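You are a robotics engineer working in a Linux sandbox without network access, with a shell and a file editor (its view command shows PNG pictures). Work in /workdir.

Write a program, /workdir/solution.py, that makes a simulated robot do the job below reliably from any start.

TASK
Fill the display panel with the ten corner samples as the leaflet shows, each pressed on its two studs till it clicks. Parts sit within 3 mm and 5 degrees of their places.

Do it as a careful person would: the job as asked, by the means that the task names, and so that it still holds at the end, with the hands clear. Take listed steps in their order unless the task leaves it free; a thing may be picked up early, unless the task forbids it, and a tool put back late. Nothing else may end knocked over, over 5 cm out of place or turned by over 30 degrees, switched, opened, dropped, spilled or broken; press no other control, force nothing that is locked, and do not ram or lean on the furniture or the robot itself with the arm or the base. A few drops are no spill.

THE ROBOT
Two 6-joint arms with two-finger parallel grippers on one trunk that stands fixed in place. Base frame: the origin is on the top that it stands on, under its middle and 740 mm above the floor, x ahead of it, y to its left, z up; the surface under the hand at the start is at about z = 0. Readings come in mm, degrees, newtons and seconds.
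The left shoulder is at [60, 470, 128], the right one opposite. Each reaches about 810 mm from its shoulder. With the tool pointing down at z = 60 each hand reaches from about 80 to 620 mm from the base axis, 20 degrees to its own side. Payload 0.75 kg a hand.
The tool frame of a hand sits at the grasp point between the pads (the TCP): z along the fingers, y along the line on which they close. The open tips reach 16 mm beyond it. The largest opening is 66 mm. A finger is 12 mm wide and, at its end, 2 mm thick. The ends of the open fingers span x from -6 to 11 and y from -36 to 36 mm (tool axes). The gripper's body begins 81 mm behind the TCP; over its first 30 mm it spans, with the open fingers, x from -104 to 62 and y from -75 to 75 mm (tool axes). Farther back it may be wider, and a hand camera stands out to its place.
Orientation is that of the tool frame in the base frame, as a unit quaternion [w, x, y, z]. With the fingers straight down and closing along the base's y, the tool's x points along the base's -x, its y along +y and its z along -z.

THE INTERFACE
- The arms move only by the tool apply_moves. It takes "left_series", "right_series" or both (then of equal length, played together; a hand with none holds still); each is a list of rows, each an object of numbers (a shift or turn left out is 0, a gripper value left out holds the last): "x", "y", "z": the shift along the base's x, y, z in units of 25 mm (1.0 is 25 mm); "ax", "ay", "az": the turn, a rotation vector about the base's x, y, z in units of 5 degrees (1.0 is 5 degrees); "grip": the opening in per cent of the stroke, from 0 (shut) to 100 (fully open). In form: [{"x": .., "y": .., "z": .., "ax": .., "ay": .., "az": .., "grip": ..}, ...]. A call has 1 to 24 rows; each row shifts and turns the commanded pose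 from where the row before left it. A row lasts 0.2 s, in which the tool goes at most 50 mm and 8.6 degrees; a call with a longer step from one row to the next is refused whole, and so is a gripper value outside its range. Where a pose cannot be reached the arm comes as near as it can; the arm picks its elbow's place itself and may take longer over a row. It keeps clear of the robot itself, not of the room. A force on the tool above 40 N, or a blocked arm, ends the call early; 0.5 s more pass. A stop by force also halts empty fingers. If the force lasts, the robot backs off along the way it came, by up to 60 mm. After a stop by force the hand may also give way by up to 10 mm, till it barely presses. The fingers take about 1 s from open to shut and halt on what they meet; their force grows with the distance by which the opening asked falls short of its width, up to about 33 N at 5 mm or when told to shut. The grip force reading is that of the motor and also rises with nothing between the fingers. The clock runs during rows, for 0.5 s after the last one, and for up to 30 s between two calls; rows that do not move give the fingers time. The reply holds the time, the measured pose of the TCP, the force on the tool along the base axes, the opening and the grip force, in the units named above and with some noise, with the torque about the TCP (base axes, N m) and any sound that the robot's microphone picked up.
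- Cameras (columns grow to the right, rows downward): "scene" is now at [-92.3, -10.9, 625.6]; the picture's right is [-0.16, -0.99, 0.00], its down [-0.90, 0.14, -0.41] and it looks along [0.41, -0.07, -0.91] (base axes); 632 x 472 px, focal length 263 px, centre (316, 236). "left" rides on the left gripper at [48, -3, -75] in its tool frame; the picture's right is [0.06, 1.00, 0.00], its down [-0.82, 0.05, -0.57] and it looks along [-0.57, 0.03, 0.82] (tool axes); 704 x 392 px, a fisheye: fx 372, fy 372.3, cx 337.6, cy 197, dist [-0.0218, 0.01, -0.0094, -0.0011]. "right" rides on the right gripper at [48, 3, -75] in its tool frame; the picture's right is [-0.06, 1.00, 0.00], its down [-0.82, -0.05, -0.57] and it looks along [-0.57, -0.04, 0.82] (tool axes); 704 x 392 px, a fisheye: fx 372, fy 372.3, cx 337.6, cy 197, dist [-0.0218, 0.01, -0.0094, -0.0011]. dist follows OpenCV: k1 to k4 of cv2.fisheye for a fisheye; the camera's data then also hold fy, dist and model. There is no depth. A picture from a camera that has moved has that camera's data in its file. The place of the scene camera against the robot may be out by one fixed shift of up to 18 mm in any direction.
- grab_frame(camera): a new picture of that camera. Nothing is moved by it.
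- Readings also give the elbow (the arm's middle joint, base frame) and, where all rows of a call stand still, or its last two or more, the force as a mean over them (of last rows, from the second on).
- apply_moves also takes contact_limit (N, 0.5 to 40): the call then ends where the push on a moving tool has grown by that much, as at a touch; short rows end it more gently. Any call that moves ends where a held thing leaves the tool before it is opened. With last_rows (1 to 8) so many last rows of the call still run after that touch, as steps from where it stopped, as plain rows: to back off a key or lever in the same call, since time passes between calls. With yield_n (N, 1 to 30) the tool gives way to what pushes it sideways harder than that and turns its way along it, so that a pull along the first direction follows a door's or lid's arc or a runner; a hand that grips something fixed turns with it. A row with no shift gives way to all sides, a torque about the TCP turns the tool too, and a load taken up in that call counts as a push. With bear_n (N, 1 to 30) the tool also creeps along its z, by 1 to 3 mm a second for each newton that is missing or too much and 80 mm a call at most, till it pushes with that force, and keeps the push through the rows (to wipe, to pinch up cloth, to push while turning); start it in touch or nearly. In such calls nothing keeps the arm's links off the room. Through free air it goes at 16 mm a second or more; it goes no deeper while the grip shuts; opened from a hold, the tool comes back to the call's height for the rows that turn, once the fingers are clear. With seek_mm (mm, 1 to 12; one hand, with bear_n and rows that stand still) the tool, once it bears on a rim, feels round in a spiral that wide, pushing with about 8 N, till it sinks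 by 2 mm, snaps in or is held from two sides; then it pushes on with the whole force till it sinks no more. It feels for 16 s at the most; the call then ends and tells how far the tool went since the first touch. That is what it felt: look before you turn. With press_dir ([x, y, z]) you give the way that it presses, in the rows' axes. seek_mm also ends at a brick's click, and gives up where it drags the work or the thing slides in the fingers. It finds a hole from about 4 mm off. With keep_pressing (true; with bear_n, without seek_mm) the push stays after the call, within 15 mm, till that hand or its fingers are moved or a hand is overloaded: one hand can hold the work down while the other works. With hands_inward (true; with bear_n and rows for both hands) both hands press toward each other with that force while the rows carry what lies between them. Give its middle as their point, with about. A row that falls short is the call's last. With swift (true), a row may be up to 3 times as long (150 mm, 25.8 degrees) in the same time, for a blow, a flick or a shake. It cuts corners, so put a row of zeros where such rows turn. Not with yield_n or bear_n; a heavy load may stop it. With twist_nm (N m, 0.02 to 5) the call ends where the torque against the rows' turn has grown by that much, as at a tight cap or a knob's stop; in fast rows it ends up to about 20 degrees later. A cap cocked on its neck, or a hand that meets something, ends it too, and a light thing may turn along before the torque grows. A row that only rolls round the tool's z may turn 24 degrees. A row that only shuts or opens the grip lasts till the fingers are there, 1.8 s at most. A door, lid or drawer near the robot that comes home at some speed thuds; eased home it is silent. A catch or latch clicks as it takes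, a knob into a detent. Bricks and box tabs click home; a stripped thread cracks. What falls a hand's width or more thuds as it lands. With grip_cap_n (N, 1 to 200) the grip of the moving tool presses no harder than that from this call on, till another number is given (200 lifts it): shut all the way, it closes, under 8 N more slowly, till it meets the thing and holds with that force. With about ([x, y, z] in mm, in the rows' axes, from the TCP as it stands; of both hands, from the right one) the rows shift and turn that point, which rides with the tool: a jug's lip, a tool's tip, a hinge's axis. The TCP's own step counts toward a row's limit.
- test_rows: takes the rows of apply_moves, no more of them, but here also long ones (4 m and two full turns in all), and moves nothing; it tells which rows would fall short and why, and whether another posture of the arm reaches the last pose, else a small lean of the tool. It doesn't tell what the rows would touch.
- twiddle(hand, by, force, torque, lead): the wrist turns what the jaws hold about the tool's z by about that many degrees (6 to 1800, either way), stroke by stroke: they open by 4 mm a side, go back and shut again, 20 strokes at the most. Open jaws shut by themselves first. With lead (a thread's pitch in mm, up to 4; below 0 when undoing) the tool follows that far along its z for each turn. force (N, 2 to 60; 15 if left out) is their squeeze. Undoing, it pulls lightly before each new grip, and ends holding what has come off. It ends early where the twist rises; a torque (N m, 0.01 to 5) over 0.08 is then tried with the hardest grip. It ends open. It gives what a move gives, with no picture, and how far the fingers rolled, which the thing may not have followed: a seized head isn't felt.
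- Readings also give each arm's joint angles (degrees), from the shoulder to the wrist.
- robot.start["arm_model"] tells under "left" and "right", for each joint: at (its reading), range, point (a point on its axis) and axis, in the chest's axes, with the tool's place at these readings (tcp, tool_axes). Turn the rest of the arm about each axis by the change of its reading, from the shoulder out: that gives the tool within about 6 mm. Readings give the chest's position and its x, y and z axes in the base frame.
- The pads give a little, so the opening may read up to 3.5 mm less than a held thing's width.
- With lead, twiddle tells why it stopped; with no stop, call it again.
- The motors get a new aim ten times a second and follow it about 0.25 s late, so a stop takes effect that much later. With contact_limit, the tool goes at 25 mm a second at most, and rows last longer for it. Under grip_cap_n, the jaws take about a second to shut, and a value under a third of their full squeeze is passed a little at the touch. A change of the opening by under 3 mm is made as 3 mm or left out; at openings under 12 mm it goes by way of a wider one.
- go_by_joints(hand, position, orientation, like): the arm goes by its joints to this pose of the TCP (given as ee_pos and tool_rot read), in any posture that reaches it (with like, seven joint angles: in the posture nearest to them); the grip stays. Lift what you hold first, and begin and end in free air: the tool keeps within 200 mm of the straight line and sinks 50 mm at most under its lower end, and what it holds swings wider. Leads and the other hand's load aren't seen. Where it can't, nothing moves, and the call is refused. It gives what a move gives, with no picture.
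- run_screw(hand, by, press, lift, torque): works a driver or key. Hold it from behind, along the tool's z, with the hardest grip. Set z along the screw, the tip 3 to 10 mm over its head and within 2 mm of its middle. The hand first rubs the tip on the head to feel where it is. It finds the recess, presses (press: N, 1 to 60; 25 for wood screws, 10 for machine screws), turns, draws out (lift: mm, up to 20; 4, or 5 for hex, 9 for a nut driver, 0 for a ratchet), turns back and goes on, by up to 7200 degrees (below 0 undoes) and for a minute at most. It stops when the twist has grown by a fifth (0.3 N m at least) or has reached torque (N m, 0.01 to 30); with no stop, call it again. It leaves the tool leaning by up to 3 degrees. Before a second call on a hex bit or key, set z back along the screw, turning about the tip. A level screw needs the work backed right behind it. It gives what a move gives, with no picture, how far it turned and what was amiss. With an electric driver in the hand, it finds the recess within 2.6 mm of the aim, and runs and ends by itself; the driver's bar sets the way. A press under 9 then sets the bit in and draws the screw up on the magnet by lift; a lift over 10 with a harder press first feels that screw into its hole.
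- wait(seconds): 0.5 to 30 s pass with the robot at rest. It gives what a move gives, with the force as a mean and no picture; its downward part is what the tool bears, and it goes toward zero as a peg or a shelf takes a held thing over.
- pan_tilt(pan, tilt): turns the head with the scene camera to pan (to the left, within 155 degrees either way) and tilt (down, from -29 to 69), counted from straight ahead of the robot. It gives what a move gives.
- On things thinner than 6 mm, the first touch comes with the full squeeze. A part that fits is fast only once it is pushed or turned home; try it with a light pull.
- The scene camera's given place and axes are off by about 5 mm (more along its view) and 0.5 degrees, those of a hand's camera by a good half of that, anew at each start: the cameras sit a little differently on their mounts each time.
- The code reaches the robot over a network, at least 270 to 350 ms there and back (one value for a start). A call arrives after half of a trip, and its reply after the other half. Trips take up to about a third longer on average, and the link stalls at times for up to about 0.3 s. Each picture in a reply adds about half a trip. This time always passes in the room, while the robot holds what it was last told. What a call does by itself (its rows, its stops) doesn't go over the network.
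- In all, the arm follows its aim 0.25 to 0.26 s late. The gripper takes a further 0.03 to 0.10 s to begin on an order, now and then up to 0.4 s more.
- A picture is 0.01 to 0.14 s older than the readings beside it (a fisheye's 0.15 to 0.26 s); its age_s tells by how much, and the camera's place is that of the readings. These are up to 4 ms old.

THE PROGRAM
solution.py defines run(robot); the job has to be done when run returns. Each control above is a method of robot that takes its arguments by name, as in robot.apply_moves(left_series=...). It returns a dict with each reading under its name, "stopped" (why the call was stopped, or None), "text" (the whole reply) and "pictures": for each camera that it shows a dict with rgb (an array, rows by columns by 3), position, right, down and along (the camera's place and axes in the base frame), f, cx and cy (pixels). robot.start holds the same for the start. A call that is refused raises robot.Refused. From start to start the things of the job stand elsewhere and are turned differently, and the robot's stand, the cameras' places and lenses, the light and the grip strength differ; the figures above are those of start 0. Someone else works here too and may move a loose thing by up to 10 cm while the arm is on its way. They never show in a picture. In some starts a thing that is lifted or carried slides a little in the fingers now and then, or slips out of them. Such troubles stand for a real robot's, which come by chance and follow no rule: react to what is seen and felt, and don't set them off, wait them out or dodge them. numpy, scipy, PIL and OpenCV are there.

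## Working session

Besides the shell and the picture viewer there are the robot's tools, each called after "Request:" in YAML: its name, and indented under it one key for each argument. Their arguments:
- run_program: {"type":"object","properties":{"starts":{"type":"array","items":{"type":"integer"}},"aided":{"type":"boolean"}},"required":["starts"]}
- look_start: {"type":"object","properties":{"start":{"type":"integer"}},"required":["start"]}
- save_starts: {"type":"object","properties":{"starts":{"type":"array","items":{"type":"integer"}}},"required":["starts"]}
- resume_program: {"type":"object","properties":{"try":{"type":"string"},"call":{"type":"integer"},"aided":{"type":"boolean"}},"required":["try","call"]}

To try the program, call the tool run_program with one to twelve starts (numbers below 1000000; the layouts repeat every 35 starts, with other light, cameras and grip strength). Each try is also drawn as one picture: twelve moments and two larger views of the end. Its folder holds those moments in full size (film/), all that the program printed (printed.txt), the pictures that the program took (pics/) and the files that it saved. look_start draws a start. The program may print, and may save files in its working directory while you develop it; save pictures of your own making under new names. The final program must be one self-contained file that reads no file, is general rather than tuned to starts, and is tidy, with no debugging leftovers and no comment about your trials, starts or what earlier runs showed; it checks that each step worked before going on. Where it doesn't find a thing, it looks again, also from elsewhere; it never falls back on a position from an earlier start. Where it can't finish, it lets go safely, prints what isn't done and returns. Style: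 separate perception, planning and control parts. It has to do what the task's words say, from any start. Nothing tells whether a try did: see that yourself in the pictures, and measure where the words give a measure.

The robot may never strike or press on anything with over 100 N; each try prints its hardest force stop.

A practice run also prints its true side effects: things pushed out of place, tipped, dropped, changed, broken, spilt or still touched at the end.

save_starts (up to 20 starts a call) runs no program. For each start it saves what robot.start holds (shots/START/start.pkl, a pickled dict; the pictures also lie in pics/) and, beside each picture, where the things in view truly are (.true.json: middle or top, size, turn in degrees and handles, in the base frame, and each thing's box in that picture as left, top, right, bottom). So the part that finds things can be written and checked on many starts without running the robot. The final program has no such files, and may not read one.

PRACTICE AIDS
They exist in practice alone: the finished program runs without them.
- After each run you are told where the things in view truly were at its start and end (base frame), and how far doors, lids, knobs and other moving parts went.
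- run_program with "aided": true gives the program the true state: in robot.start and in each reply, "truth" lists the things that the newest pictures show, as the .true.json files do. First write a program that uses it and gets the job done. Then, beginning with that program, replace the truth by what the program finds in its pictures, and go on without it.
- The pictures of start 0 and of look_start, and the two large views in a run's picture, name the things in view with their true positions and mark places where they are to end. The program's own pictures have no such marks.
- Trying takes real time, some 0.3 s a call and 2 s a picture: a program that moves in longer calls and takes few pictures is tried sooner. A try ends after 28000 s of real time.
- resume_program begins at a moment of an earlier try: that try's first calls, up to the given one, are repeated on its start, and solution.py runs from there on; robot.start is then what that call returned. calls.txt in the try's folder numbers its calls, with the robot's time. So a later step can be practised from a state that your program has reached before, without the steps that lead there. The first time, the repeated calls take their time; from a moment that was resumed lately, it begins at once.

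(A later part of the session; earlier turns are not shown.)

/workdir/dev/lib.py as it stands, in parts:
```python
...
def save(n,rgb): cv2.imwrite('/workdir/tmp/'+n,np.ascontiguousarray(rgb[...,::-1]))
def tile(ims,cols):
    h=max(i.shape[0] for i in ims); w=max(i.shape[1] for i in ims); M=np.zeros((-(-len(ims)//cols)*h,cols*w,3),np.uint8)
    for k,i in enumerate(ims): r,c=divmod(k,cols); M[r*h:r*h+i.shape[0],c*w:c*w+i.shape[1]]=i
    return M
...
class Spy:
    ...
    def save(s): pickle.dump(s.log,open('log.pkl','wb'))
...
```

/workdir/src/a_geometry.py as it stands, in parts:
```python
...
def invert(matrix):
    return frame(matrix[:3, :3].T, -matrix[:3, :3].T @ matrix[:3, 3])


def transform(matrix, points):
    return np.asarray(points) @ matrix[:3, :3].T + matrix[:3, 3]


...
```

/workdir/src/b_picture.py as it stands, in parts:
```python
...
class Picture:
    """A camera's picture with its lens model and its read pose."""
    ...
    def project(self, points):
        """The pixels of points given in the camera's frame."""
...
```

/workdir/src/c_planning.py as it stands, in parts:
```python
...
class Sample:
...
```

View /workdir/tmp/m0.png

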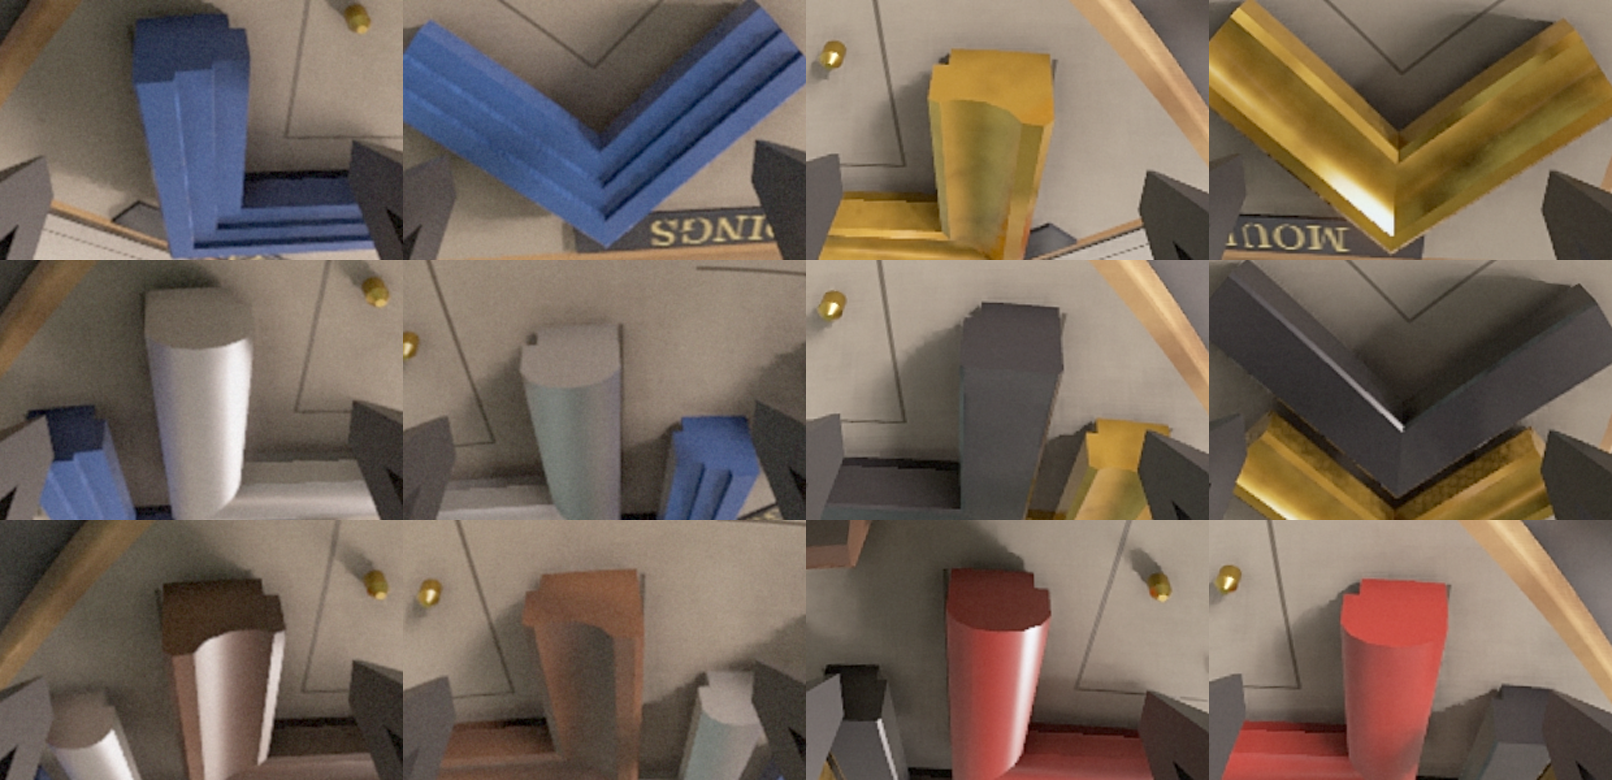

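```bash
cd /workdir; cat > tmp/t_v.py <<'E'
import sys; sys.path.insert(0,'/workdir/dev')
from lib import *
st,D=pickle.load(open('tmp/d017.pkl','rb')); S={l[0]:Sample(*l) for l in LEAFLET}; ims=[]; s=15
for i,leg in((62,1),(94,0),(166,0),(205,1),(207,0),(249,1),(251,0),(128,0)):
    d=[d for d in D if d['i']==i][0]; p=Picture(d['data']); M=invert(d['camera'])@d['panel']@S[d['name']].seat
    w,h=np.meshgrid(np.arange(-2,25,1/s),np.arange(22,-2,-1/s)); P=np.stack([w,0*w+LEG,h] if leg else [0*w+LEG,w,h],-1)
    im=cv2.remap(p.rgb,p.project(transform(M,P)).astype(np.float32),None,cv2.INTER_CUBIC); im=(255*(im/im.max())**.75).astype(np.uint8).copy()
    for a in range(0,25,2):
        for b in range(0,22,2): cv2.circle(im,((a+2)*s,(22-b)*s),2 if a%10==0 and b%10==0 else 1,(0,255,0),-1)
    ims.append(im)
save('m0.png',tile(ims,4))
E
python tmp/t_v.py
```

```text
(no output)
```

View /workdir/tmp/m0.png

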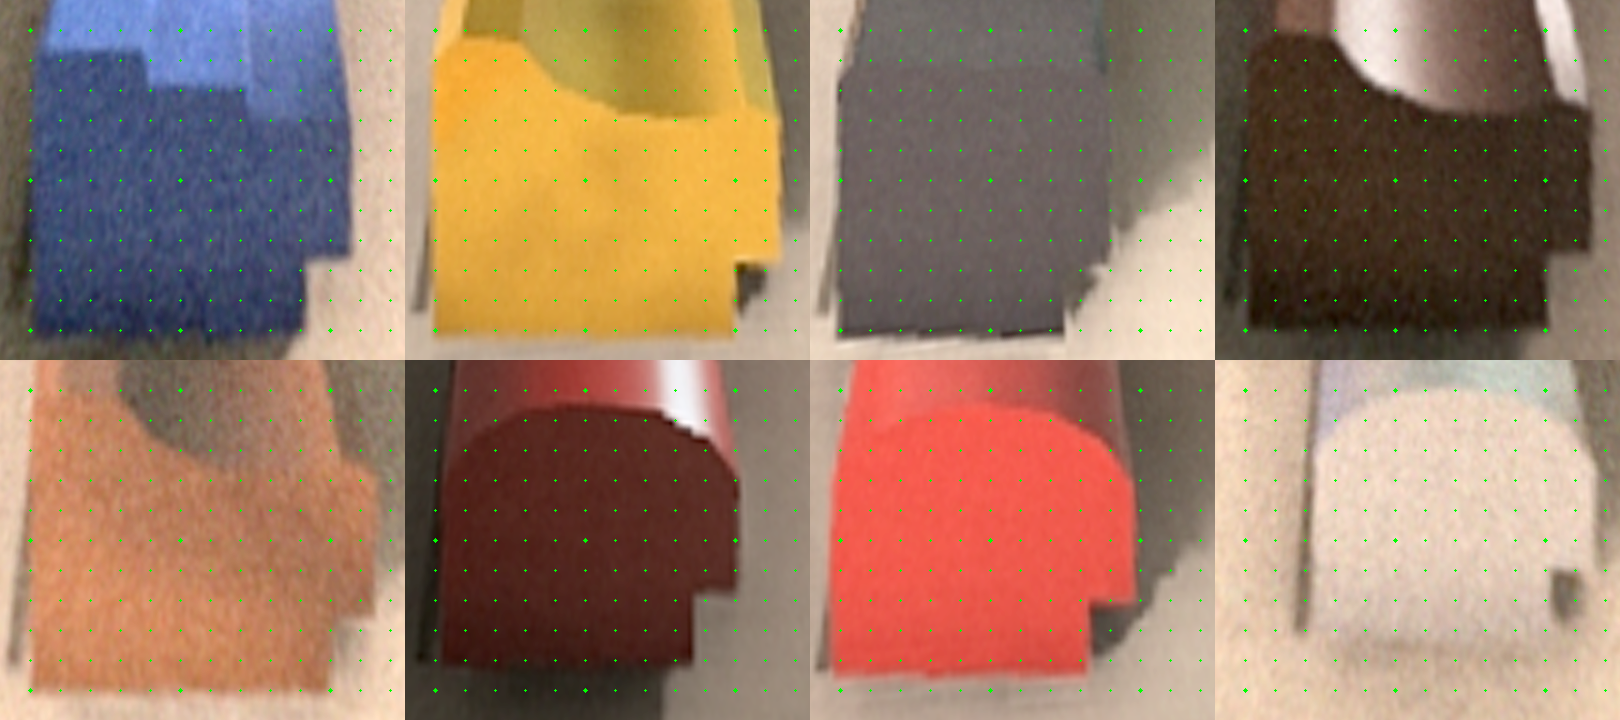

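```bash
cd /workdir; cat > tmp/t_v.py <<'E'
import sys; sys.path.insert(0,'/workdir/dev')
from lib import *
st,D=pickle.load(open('tmp/d017.pkl','rb'))
F=[d for d in D if d['tag']=='fingers']; print([(d['i'],d['side'],d['width']) for d in F])
g=lambda a:(255*(a/255.)**.6).astype(np.uint8)
ims=[g(F[k]['data']['rgb']) for k in(4,6)]+[g(d['data']['rgb']) for d in D if d['tag']=='pre' and d['name']=='green']+[g(d['data']['rgb']) for d in D if d['tag']=='over' and d['name']=='gold']
save('m0.png',tile(ims,2))
E
python tmp/t_v.py
```

```text
[(16, 'left', 66.0), (18, 'left', 44.0), (20, 'left', 22.0), (22, 'left', 0.0), (33, 'right', 66.0), (35, 'right', 44.0), (37, 'right', 22.0), (39, 'right', 0.0)]
```

View /workdir/tmp/m0.png

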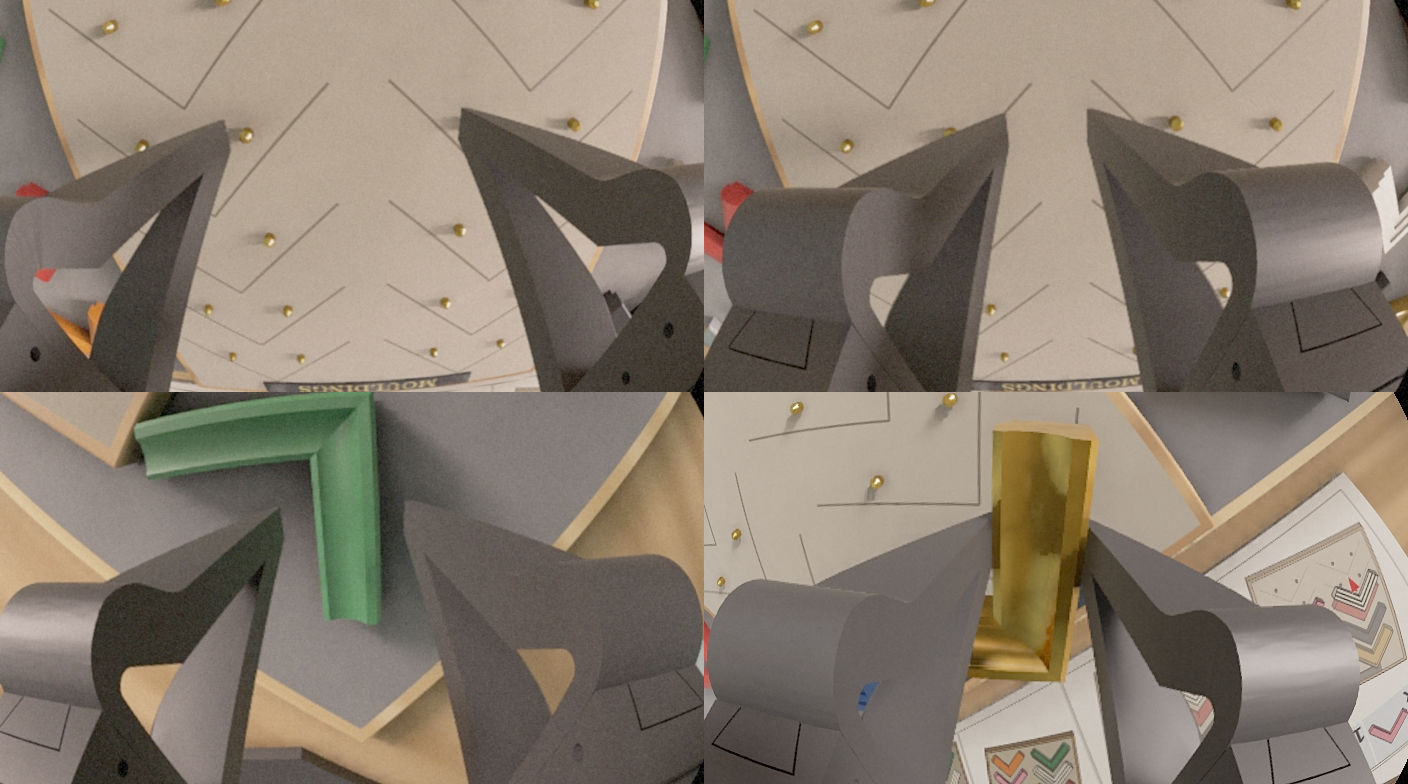

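```bash
cd /workdir; ls; ls src dev tmp | head -150; wc -l src/*; cat src/a_geometry.py
```

```text
dev
pics
runs
shots
solution.py
src
start0
tmp
dev:
__pycache__
geo.py
kfit.py
kin.py
lib.py
panelfit.py
sag.py
xlib.py

src:
a_geometry.py
b_panel.py
b_picture.py
b_sample.py
c_planning.py
d_control.py

tmp:
d017.pkl
leaf.py
m0.png
m1.png
m2.png
mont.py
pf.pkl
t_cal.py
t_id.py
t_kin.py
t_plan.py
t_sag.py
t_v.py
t_w.py
trace.py
  159 src/a_geometry.py
  190 src/b_panel.py
  122 src/b_picture.py
   41 src/b_sample.py
  204 src/c_planning.py
  112 src/d_control.py
  828 total
"""Fill the display panel with the ten corner samples, as the leaflet shows.

Lengths are in mm, angles in degrees, forces in N. A pose is a 4 x 4 matrix.
"Read" poses come from the motors; "true" poses are the calibrated ones.
"""
from dataclasses import dataclass, field
from itertools import product

import cv2
import numpy as np
from scipy import ndimage
from scipy.optimize import linprog
from scipy.spatial.transform import Rotation


# ======================================================================
# Geometry
# ======================================================================

def pose(position=(0, 0, 0), turn=(0, 0, 0)):
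    """The pose with this position and this rotation vector."""
    matrix = np.eye(4)
    matrix[:3, :3] = cv2.Rodrigues(np.radians(np.asarray(turn, float)))[0]
    matrix[:3, 3] = position
    return matrix


def frame(axes, position):
    matrix = np.eye(4)
    matrix[:3, :3] = axes
    matrix[:3, 3] = position
    return matrix


def flat_pose(x, y, z, yaw):
    return pose((x, y, z), (0, 0, yaw))


def invert(matrix):
    return frame(matrix[:3, :3].T, -matrix[:3, :3].T @ matrix[:3, 3])


def transform(matrix, points):
    return np.asarray(points) @ matrix[:3, :3].T + matrix[:3, 3]


def step_pose(step):
    """The pose of a step: three shifts and a rotation vector."""
    return pose(step[:3], step[3:])


def step_of(matrix):
    return np.r_[matrix[:3, 3], np.degrees(Rotation.from_matrix(matrix[:3, :3]).as_rotvec())]


def shifted(matrix, shift):
    return pose(shift) @ matrix


def raised(matrix, height):
    return shifted(matrix, (0, 0, height))


def yaw_of(matrix):
    return np.degrees(np.arctan2(matrix[1, 0], matrix[0, 0]))


def tilt_of(matrix):
    return np.degrees(np.arccos(np.clip(matrix[2, 2], -1, 1)))


def unit(vectors):
    return vectors / (np.linalg.norm(vectors, axis=-1, keepdims=True) + 1e-12)


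def grid(*axes):
    """Every combination of the values on these axes, one a row."""
    return np.stack(np.meshgrid(*axes, indexing="ij"), -1).reshape(-1, len(axes)).astype(float)


def span(reach, step):
    """Evenly spaced values from -reach to reach, zero among them."""
    count = int(round(reach / step))
    return np.arange(-count, count + 1) * float(step)


def jacobian(function, point, delta=1e-3):
    base = function(point)
    return np.stack([(function(point + delta * e) - base) / delta for e in np.eye(len(point))], 1)


class Linkage:
    """An arm's joints: waist, shoulder, elbow, forearm roll, wrist and tool roll."""

    USED = [0, 1, 3, 4, 5, 6]

    def __init__(self, model, chest):
        points = np.array(model["point"])
        upper = points[3] - points[1]
        self.shoulder = points[1] + chest
        self.upper = np.linalg.norm(upper)
        self.crank = np.degrees(np.arccos(upper[2] / self.upper)) - model["at"][1]
        self.fore = np.linalg.norm(points[5] - points[3])
        self.hand = np.linalg.norm(model["tcp"] - points[5])
        self.limits = np.array(model["range"])[self.USED]
        mirror = np.sign(model["axis"][0][2])
        self.signs = np.array([mirror, 1, 1, mirror, 1, mirror])

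    def chain(self, joints):
        """The tool's pose, a point on each joint's axis, and those axes."""
        waist = pose(self.shoulder, (0, 0, joints[0]))
        elbow = transform(waist @ pose(turn=(0, joints[1] + self.crank, 0)), (0, 0, self.upper))
        fore = frame(waist[:3, :3], elbow) @ pose(turn=(0, joints[1] + joints[2], 0))
        wrist = fore @ pose((0, 0, self.fore), (0, 0, joints[3])) @ pose(turn=(0, joints[4], 0))
        tool = wrist @ pose((0, 0, self.hand), (0, 0, joints[5]))
        points = np.array([self.shoulder, self.shoulder, elbow, elbow, wrist[:3, 3], wrist[:3, 3]])
        axes = np.array([waist[:3, 2], waist[:3, 1], waist[:3, 1], fore[:3, 2], wrist[:3, 1], tool[:3, 2]])
        return tool, points, axes

    def tool(self, joints):
        return self.chain(joints)[0]

    def joints(self, tool):
        """The joint angles of a tool pose; beyond reach the arm comes out stretched."""
        x, y, z = tool[:3, 3] - self.hand * tool[:3, 2] - self.shoulder
        cosine = (x * x + y * y + z * z - self.upper ** 2 - self.fore ** 2) / (2 * self.upper * self.fore)
        bend = np.arccos(np.clip(cosine, -1, 1))
        rise = np.arctan2(np.hypot(x, y), z)
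        rise -= np.arctan2(self.fore * np.sin(bend), self.upper + self.fore * np.cos(bend))
        waist, rise, bend = np.degrees([np.arctan2(y, x), rise, bend])
        rest = invert(pose(turn=(0, 0, waist)) @ pose(turn=(0, rise + bend, 0))) @ tool
        wrist = np.degrees([np.arctan2(rest[1, 2], rest[0, 2]), np.arccos(np.clip(rest[2, 2], -1, 1)),
                            np.arctan2(rest[2, 1], -rest[2, 0])])
        return np.r_[waist, rise - self.crank, bend + self.crank, wrist]

    def between(self, first, last, turn, shift):
        """Poses in steps of at most this turn and shift, on a straight line from one posture to another."""
        start, end = self.tool(first)[:3, 3], self.tool(last)[:3, 3]
        count = int(max(np.abs(last - first).max() // turn, np.linalg.norm(end - start) // shift)) + 1
        return [frame(self.tool(first + share * (last - first))[:3, :3], start + share * (end - start))
                for share in np.arange(1, count + 1) / count]

    def margin(self, joints):
        """The angle left to the nearest joint stop, or to a nearly stretched elbow."""
        stops = min((joints - self.limits[:, 0]).min(), (self.limits[:, 1] - joints).min())
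        return min(stops, joints[2] - self.crank - 24)

    def torques(self, joints, force, at=None):
        """The joint torques (N m) with which the arm exerts a force, at the TCP unless told."""
        tool, points, axes = self.chain(joints)
        levers = (tool[:3, 3] if at is None else at) - points
        return (np.cross(levers, force) * axes).sum(1) / 1000

    def loads(self, joints):
        """How the arm's own weight loads each joint, on a scale of about one."""
        tool, points, _ = self.chain(joints)
        arm = self.torques(joints, (0, 0, -2), points[4])
        hand = self.torques(joints, (0, 0, -5), tool[:3, 3])
        return np.r_[arm[:3], hand[3:]]
```

```bash
cd /workdir; cat src/b_picture.py src/b_panel.py src/b_sample.py
```

```text
# ======================================================================
# Perception: pictures and model fitting
# ======================================================================

class Picture:
    """A camera's picture with its lens model and its read pose."""

    def __init__(self, data):
        self.rgb = np.ascontiguousarray(data["rgb"], np.uint8)
        self.focal = np.array([data["f"], data.get("fy", data["f"])], np.float32)
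        self.centre = np.array([data["cx"], data["cy"]], np.float32)
        self.fisheye = np.array(data["dist"], np.float32) if data.get("model") == "fisheye" else None
        left, _, right = np.linalg.svd(np.array([data["right"], data["down"], data["along"]]).T)
        self.camera = frame(left @ right, data["position"])
        self.tone = np.log(cv2.GaussianBlur(self.rgb.astype(np.float32), (0, 0), 0.7) + 10)
        self.clear = np.ones(self.rgb.shape[:2], np.float32)

    def project(self, points):
        """The pixels of points given in the camera's frame."""
        across, depth = points[..., :2], points[..., 2:]
        if self.fisheye is None:
            return across / np.maximum(depth, 1) * self.focal + self.centre
        radius = np.hypot(across[..., :1], across[..., 1:]) + 1e-6
        angle = np.minimum(np.arctan2(radius, depth), 1.3)
        k, square = self.fisheye, angle * angle
        bent = angle * (1 + square * (k[0] + square * (k[1] + square * (k[2] + square * k[3]))))
        return across * (bent / radius) * self.focal + self.centre

    def cover(self, outline, margin):
        """Mark what lies within an outline (points in the camera's frame) as hidden."""
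        pixels = np.round(self.project(outline)).astype(np.int32)
        cv2.fillPoly(self.clear, [pixels], 0)
        cv2.polylines(self.clear, [pixels], True, 0, 2 * margin + 1)

    def shows(self, points):
        return look_up(self.clear, self.project(points)) > 0.99


def look_up(image, pixels):
    """An image's values at these pixels; zero outside it."""
    flat = np.asarray(pixels, np.float32).reshape(-1, 2)
    width = 4096
    padded = np.full((len(flat) // width + 1, width, 2), -9, np.float32)
    padded.reshape(-1, 2)[:len(flat)] = flat
    values = cv2.remap(image, padded, None, cv2.INTER_LINEAR)
    return values.reshape(-1, *image.shape[2:])[:len(flat)].reshape(pixels.shape[:-1] + image.shape[2:])


@dataclass
class Matches:
    """Model points, the pixels where they were seen, and the directions in which that counts."""
    points: np.ndarray
    pixels: np.ndarray
    normals: np.ndarray
    weights: np.ndarray

    def __add__(self, other):
        return Matches(*(np.concatenate([a, b]) for a, b in zip(vars(self).values(), vars(other).values())))

    def errors(self, picture, placed):
        return ((picture.project(transform(placed, self.points)) - self.pixels) * self.normals).sum(1)


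@dataclass
class Fit:
    """A thing's pose in a camera's frame, how well it is known, and the share of it that was seen."""
    placed: np.ndarray
    information: np.ndarray
    support: float
    count: int


def cross_sections(picture, image, placed, points, tangents, reach):
    """Cut an image across model lines; each cut is a mean over a short piece of its line."""
    pixels = picture.project(transform(placed, points))
    along = picture.project(transform(placed, points + tangents)) - pixels
    normals = unit(along)[:, ::-1] * (-1, 1)
    offsets = span(reach, 0.5)
    cuts = pixels[:, None] + normals[:, None] * offsets[:, None]
    values = np.mean([look_up(image, cuts + share * along[:, None]) for share in (-1, -0.5, 0, 0.5, 1)], 0)
    return pixels, normals, offsets, values


def nearest_peaks(response, offsets, least):
    """For each cut, the offset and height of the peak that is strong and near its middle."""
    before, here, after = response[:, :-2], response[:, 1:-1], response[:, 2:]
    nearness = np.exp(-(offsets[1:-1] / offsets[-1]) ** 2 * 1.5)
    merit = np.where((here >= before) & (here > after), here / (here + 2 * least) * nearness, 0)
    best = np.arange(len(response)), merit.argmax(1)
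    a, b, c = before[best], here[best], after[best]
    offset = offsets[1:-1][best[1]] + 0.25 * (a - c) / np.minimum(a - 2 * b + c, -1e-9)
    found = (merit[best] > 0) & (b > least)
    return np.where(found, offset, 0), np.where(found, b, 0)


def match_edges(picture, placed, points, tangents, reach, least=0.012):
    """Match model edges with steps of brightness or colour."""
    pixels, normals, offsets, tones = cross_sections(picture, picture.tone, placed, points, tangents, reach + 1)
    slopes = (tones[:, 2:] - tones[:, :-2])
    grey = slopes.mean(2)
    response = np.sqrt(grey ** 2 + 3 * ((slopes - grey[..., None]) ** 2).sum(2))
    offset, height = nearest_peaks(response, offsets[1:-1], least)
    return Matches(points, pixels + normals * offset[:, None], normals, height / (height + 2 * least))


def fit_pose(picture, match, start, expected, covariance, reaches, noise=0.5):
    """Refine a pose against a picture, near an expected pose, matching within ever smaller reaches."""
    placed, prior = start, np.linalg.inv(covariance)
    for reach in reaches:
        matches = match(placed, reach)
        scale = max(reach / 4, 0.6)
        for _ in range(3):
            errors = matches.errors(picture, placed)
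            slopes = jacobian(lambda step: matches.errors(picture, placed @ step_pose(step)), np.zeros(6))
            weights = matches.weights / (1 + (errors / scale) ** 2) ** 2 / max(noise, scale / 2) ** 2
            information = slopes.T @ (slopes * weights[:, None])
            pull = slopes.T @ (weights * errors) + prior @ step_of(invert(expected) @ placed)
            placed = placed @ step_pose(-np.linalg.solve(information + prior, pull))
    agreed = (matches.weights > 0) & (np.abs(matches.errors(picture, placed)) < 1.0)
    return Fit(placed, information, agreed.sum() / max(len(agreed), 1), int(agreed.sum()))


# ======================================================================
# Perception: the panel
# ======================================================================

PANEL_HALF = np.array([152.5, 135.0])
PANEL_FACE_HALF = np.array([146.7, 129.5])
PANEL_TOP, STUD_HEIGHT = 25.0, 6.0
ROW_PITCH, COLUMN_OFFSET, FIRST_STUDS, STUD_OFFSET, MARK_AHEAD = 50.0, 64.0, 91.9, 22.63, 37.4


def stud_middle(row, column):
    """The point between a place's two studs, in the panel's frame. Column 1 is the left, -1 the right."""
    return np.array([FIRST_STUDS - ROW_PITCH * row, COLUMN_OFFSET * column, 0.0])


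def panel_pattern():
    """Points and tangents of the printed chevrons and of the face's border, and the studs."""
    middles = [stud_middle(row, column) for row in range(5) for column in (1, -1)]
    arms = unit(np.array([[-1.0, 1, 0], [-1, -1, 0]]))
    marks = np.array([(middle + (MARK_AHEAD, 0, 0) + way * arm, 1.5 * arm)
                      for middle in middles for arm in arms for way in np.linspace(4, 70, 12)])
    studs = np.array([middle + (0, side * STUD_OFFSET, 1.9) for middle in middles for side in (1, -1)])
    x, y = PANEL_FACE_HALF
    border = [((s * x, t * y, 0), (0, 2, 0)) for s in (1, -1) for t in span(0.96, 0.06) if s < 0 or abs(t) > 0.65]
    border += [((t * x, s * y, 0), (2, 0, 0)) for s in (1, -1) for t in span(0.96, 0.06)]
    return marks, studs, np.array(border, float)


MARKS, STUDS, BORDER = panel_pattern()


class PanelView:
    """Finds the panel's pattern in one picture. Seated samples hide parts of it."""

    def __init__(self, picture, seated=()):
        self.picture, self.seated = picture, seated
        around = np.log(cv2.medianBlur(picture.rgb, 9).astype(np.float32).mean(2) + 10)
        self.ridges = np.maximum(around - picture.tone.mean(2), 0)
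        around = np.log(cv2.medianBlur(picture.rgb, 31).astype(np.float32) + 10)
        brass = (picture.tone - around) @ np.float32([1, 0, -1]) > 0.22
        brass = ndimage.binary_fill_holes(cv2.morphologyEx(brass.astype(np.uint8), cv2.MORPH_CLOSE, np.ones((3, 3))))
        _, _, stats, middles = cv2.connectedComponentsWithStats(brass.astype(np.uint8))
        width, height, area = stats[:, 2:5].T
        round_ones = (area > 12) & (area < 600) & (area > 0.55 * width * height)
        self.blobs = middles[round_ones & (np.maximum(width, height) < 2.2 * np.minimum(width, height))]

    def visible(self, placed, points):
        seen = self.picture.shows(transform(placed, points))
        eye = invert(placed)[:3, 3]
        for moulding, place in self.seated:
            back = invert(place)
            seen &= ~moulding.hides(transform(back, points), transform(back, eye), margin=1.0)
        return seen

    def match(self, placed, reach):
        picture = self.picture
        points, tangents = MARKS[self.visible(placed, MARKS[:, 0])].transpose(1, 0, 2)
        pixels, normals, offsets, cuts = cross_sections(picture, self.ridges, placed, points, tangents, reach)
        offset, height = nearest_peaks(cuts, offsets, 0.045)
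        matches = Matches(points, pixels + normals * offset[:, None], normals, 1.0 * (height > 0))
        points, tangents = BORDER[self.visible(placed, BORDER[:, 0])].transpose(1, 0, 2)
        border = match_edges(picture, placed, points, tangents, reach)
        border.weights *= 0.3
        matches += border
        studs = STUDS[self.visible(placed, STUDS)]
        if len(studs) and len(self.blobs):
            gaps = np.linalg.norm(picture.project(transform(placed, studs))[:, None] - self.blobs, axis=2)
            for axis in np.eye(2):
                matches += Matches(studs, self.blobs[gaps.argmin(1)], np.tile(axis, (len(studs), 1)),
                                   0.5 * (gaps.min(1) < reach + 1))
        return matches

    def search(self, placed, reach, turn):
        """The pose, within a reach and a turn of this one, at which the chevrons fit best."""
        scale = self.picture.focal[0] / np.linalg.norm(placed[:3, 3])
        blurred = cv2.GaussianBlur(np.minimum(self.ridges, 0.12) * self.picture.clear, (0, 0), max(1.6 * scale, 0.8))
        shifts = grid(span(reach, 2), span(reach, 2), span(min(reach, 10), 5))
        best, top = placed, -1
        for yaw in span(turn, 1.5):
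            turned = placed @ flat_pose(0, 0, 0, yaw)
            points = transform(turned, MARKS[1::3, 0]) + (shifts @ placed[:3, :3].T)[:, None]
            scores = look_up(blurred, self.picture.project(points.astype(np.float32))).sum(1)
            if scores.max() > top:
                best, top = placed @ flat_pose(*shifts[scores.argmax()], yaw), scores.max()
        return best

    def fit(self, expected, covariance):
        """The panel's pose in the camera's frame, searched as widely as it is uncertain."""
        spread = np.sqrt(np.diag(covariance))
        start = expected
        if spread[:2].max() > 2.0:
            start = self.search(expected, min(3 * spread[:2].max(), 36), min(3 * spread[5], 9))
        return fit_pose(self.picture, self.match, start, expected, 4 * covariance, (10, 8, 5, 3, 2.5))


class Calibration:
    """A Kalman filter over the errors of both arms and the panel's place, fed with panel pictures.

    An arm's errors are joint offsets, joint flex under its own weight, a small part that changes
    from posture to posture, and the camera's seat on the hand.
    """

    OFFSET, FLEX, WANDER, SEAT = slice(0, 6), slice(6, 12), slice(12, 18), slice(18, 24)
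    SPREAD = np.r_[[2.0] * 6, [1.0] * 6, [0.04] * 6, [3.0] * 3, [0.35] * 3]
    BLOCK = {"left": slice(0, 24), "right": slice(24, 48)}
    PANEL = slice(48, 51)

    def __init__(self, linkages, mounts):
        self.linkages, self.mounts = linkages, mounts
        self.state = np.zeros(51)
        self.covariance = np.diag(np.r_[self.SPREAD, self.SPREAD, 1, 1, 1] ** 2)
        self.last_joints = {side: np.zeros(6) for side in linkages}

    def joint_errors(self, side, joints, state=None):
        own = (self.state if state is None else state)[self.BLOCK[side]]
        return own[self.OFFSET] + own[self.FLEX] * self.linkages[side].loads(joints) + own[self.WANDER]

    def true_tool(self, side, read, state=None):
        joints = self.linkages[side].joints(read)
        return self.linkages[side].tool(joints + self.joint_errors(side, joints, state))

    def read_joints(self, side, tool):
        """The joint readings at which the tool truly has this pose."""
        true = self.linkages[side].joints(tool)
        joints = true - self.joint_errors(side, true)
        joints = true - self.joint_errors(side, joints)
        joints[5] = (joints[5] + 180) % 360 - 180
        return joints

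    def read_tool(self, side, tool):
        return self.linkages[side].tool(self.read_joints(side, tool))

    def mount(self, side, state=None):
        """The camera's pose in the tool's frame."""
        own = (self.state if state is None else state)[self.BLOCK[side]]
        return self.mounts[side] @ step_pose(own[self.SEAT])

    def camera(self, side, picture, state=None):
        """The true pose of the hand camera that took a picture."""
        read = picture.camera @ invert(self.mounts[side])
        return self.true_tool(side, read, state) @ self.mount(side, state)

    def panel(self, state=None):
        x, y, yaw = (self.state if state is None else state)[self.PANEL]
        return flat_pose(x, y, PANEL_TOP, yaw)

    def place_panel(self, place, shift, turn):
        """Start afresh about the panel: it is at this pose, give or take a shift and a turn."""
        self.state[self.PANEL] = *place[:2, 3], yaw_of(place)
        self.covariance[self.PANEL] = self.covariance[:, self.PANEL] = 0
        self.doubt_panel(shift, turn)

    def doubt_panel(self, shift, turn):
        self.covariance[self.PANEL, self.PANEL] += np.diag([shift, shift, turn]) ** 2

    def forget_posture(self, side, joints):
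        """What was learnt in one posture fades with the way that the joints have gone since."""
        kept = np.exp(-np.linalg.norm(joints - self.last_joints[side]) / 30)
        own = np.arange(51)[self.BLOCK[side]][self.WANDER]
        self.state[own] *= kept
        self.covariance[own] *= kept
        self.covariance[:, own] *= kept
        self.covariance[own, own] += (1 - kept ** 2) * self.SPREAD[self.WANDER] ** 2
        self.last_joints[side] = joints

    def observe(self, side, picture, seated=()):
        """Fit the panel in a hand camera's picture and learn from it. None if it isn't there."""
        self.forget_posture(side, self.linkages[side].joints(picture.camera @ invert(self.mounts[side])))

        def predicted(state):
            return invert(self.camera(side, picture, state)) @ self.panel(state)

        expected = predicted(self.state)
        slopes = jacobian(lambda state: step_of(invert(expected) @ predicted(state)), self.state)
        fit = PanelView(picture, seated).fit(expected, slopes @ self.covariance @ slopes.T)
        if fit.count < 12 or fit.support < 0.45:
            return None
        noise = np.linalg.inv(fit.information + 1e-4 * np.eye(6))
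        state = self.state
        for _ in range(3):
            def misfit(values):
                return step_of(invert(fit.placed) @ predicted(values))
            slopes = jacobian(misfit, state)
            gain = self.covariance @ slopes.T @ np.linalg.inv(slopes @ self.covariance @ slopes.T + noise)
            state = self.state - gain @ (misfit(state) + slopes @ (self.state - state))
        kept = np.eye(51) - gain @ slopes
        self.state, self.covariance = state, kept @ self.covariance @ kept.T + gain @ noise @ gain.T
        return fit


# ======================================================================
# Perception: the corner samples
# ======================================================================

LEG = 76.0
HOLE = np.array([41.1, 9.1])


class Moulding:
    """A mitred corner sample. Its frame lies at the foot of the outer corner, x and y along the legs.

    The profile runs from the outer foot over the top to the inner foot, as (inward, up).
    """

    def __init__(self, profile):
        self.profile = np.array(profile, float)
        self.width, self.height = self.profile.max(0)

    def top(self, x, y):
        inward = np.minimum(x, y)
        inside = (inward >= 0) & (inward <= self.width) & (np.maximum(x, y) <= LEG)
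        return np.where(inside, np.interp(inward, *self.profile[1:-1].T), -99)

    def hides(self, points, eye, margin=0.0):
        """Whether the sample lies between these points and the eye, all in its own frame."""
        path = points[:, None] + unit(eye - points)[:, None] * np.arange(1.0, 48, 1.0)[:, None]
        hidden = np.zeros(len(points), bool)
        for dx, dy in ((0, 0),) if margin == 0 else margin * grid((-1, 1), (-1, 1)):
            below = path[..., 2] < self.top(path[..., 0] + dx, path[..., 1] + dy) + margin - 0.12
            hidden |= (below & (path[..., 2] > 0)).any(1)
        return hidden


def box(w, h):
    return Moulding([(0, 0), (0, h), (w, h), (w, 0)])


MOULDINGS = dict(gold=box(23, 20), brown=box(23, 20), white=box(21.5, 18), blue=box(21.5, 19), orange=box(21, 18),
                 red=box(20, 18), green=box(20, 18), silver=box(19, 17), black=box(17.5, 18), pink=box(17.5, 17))
```

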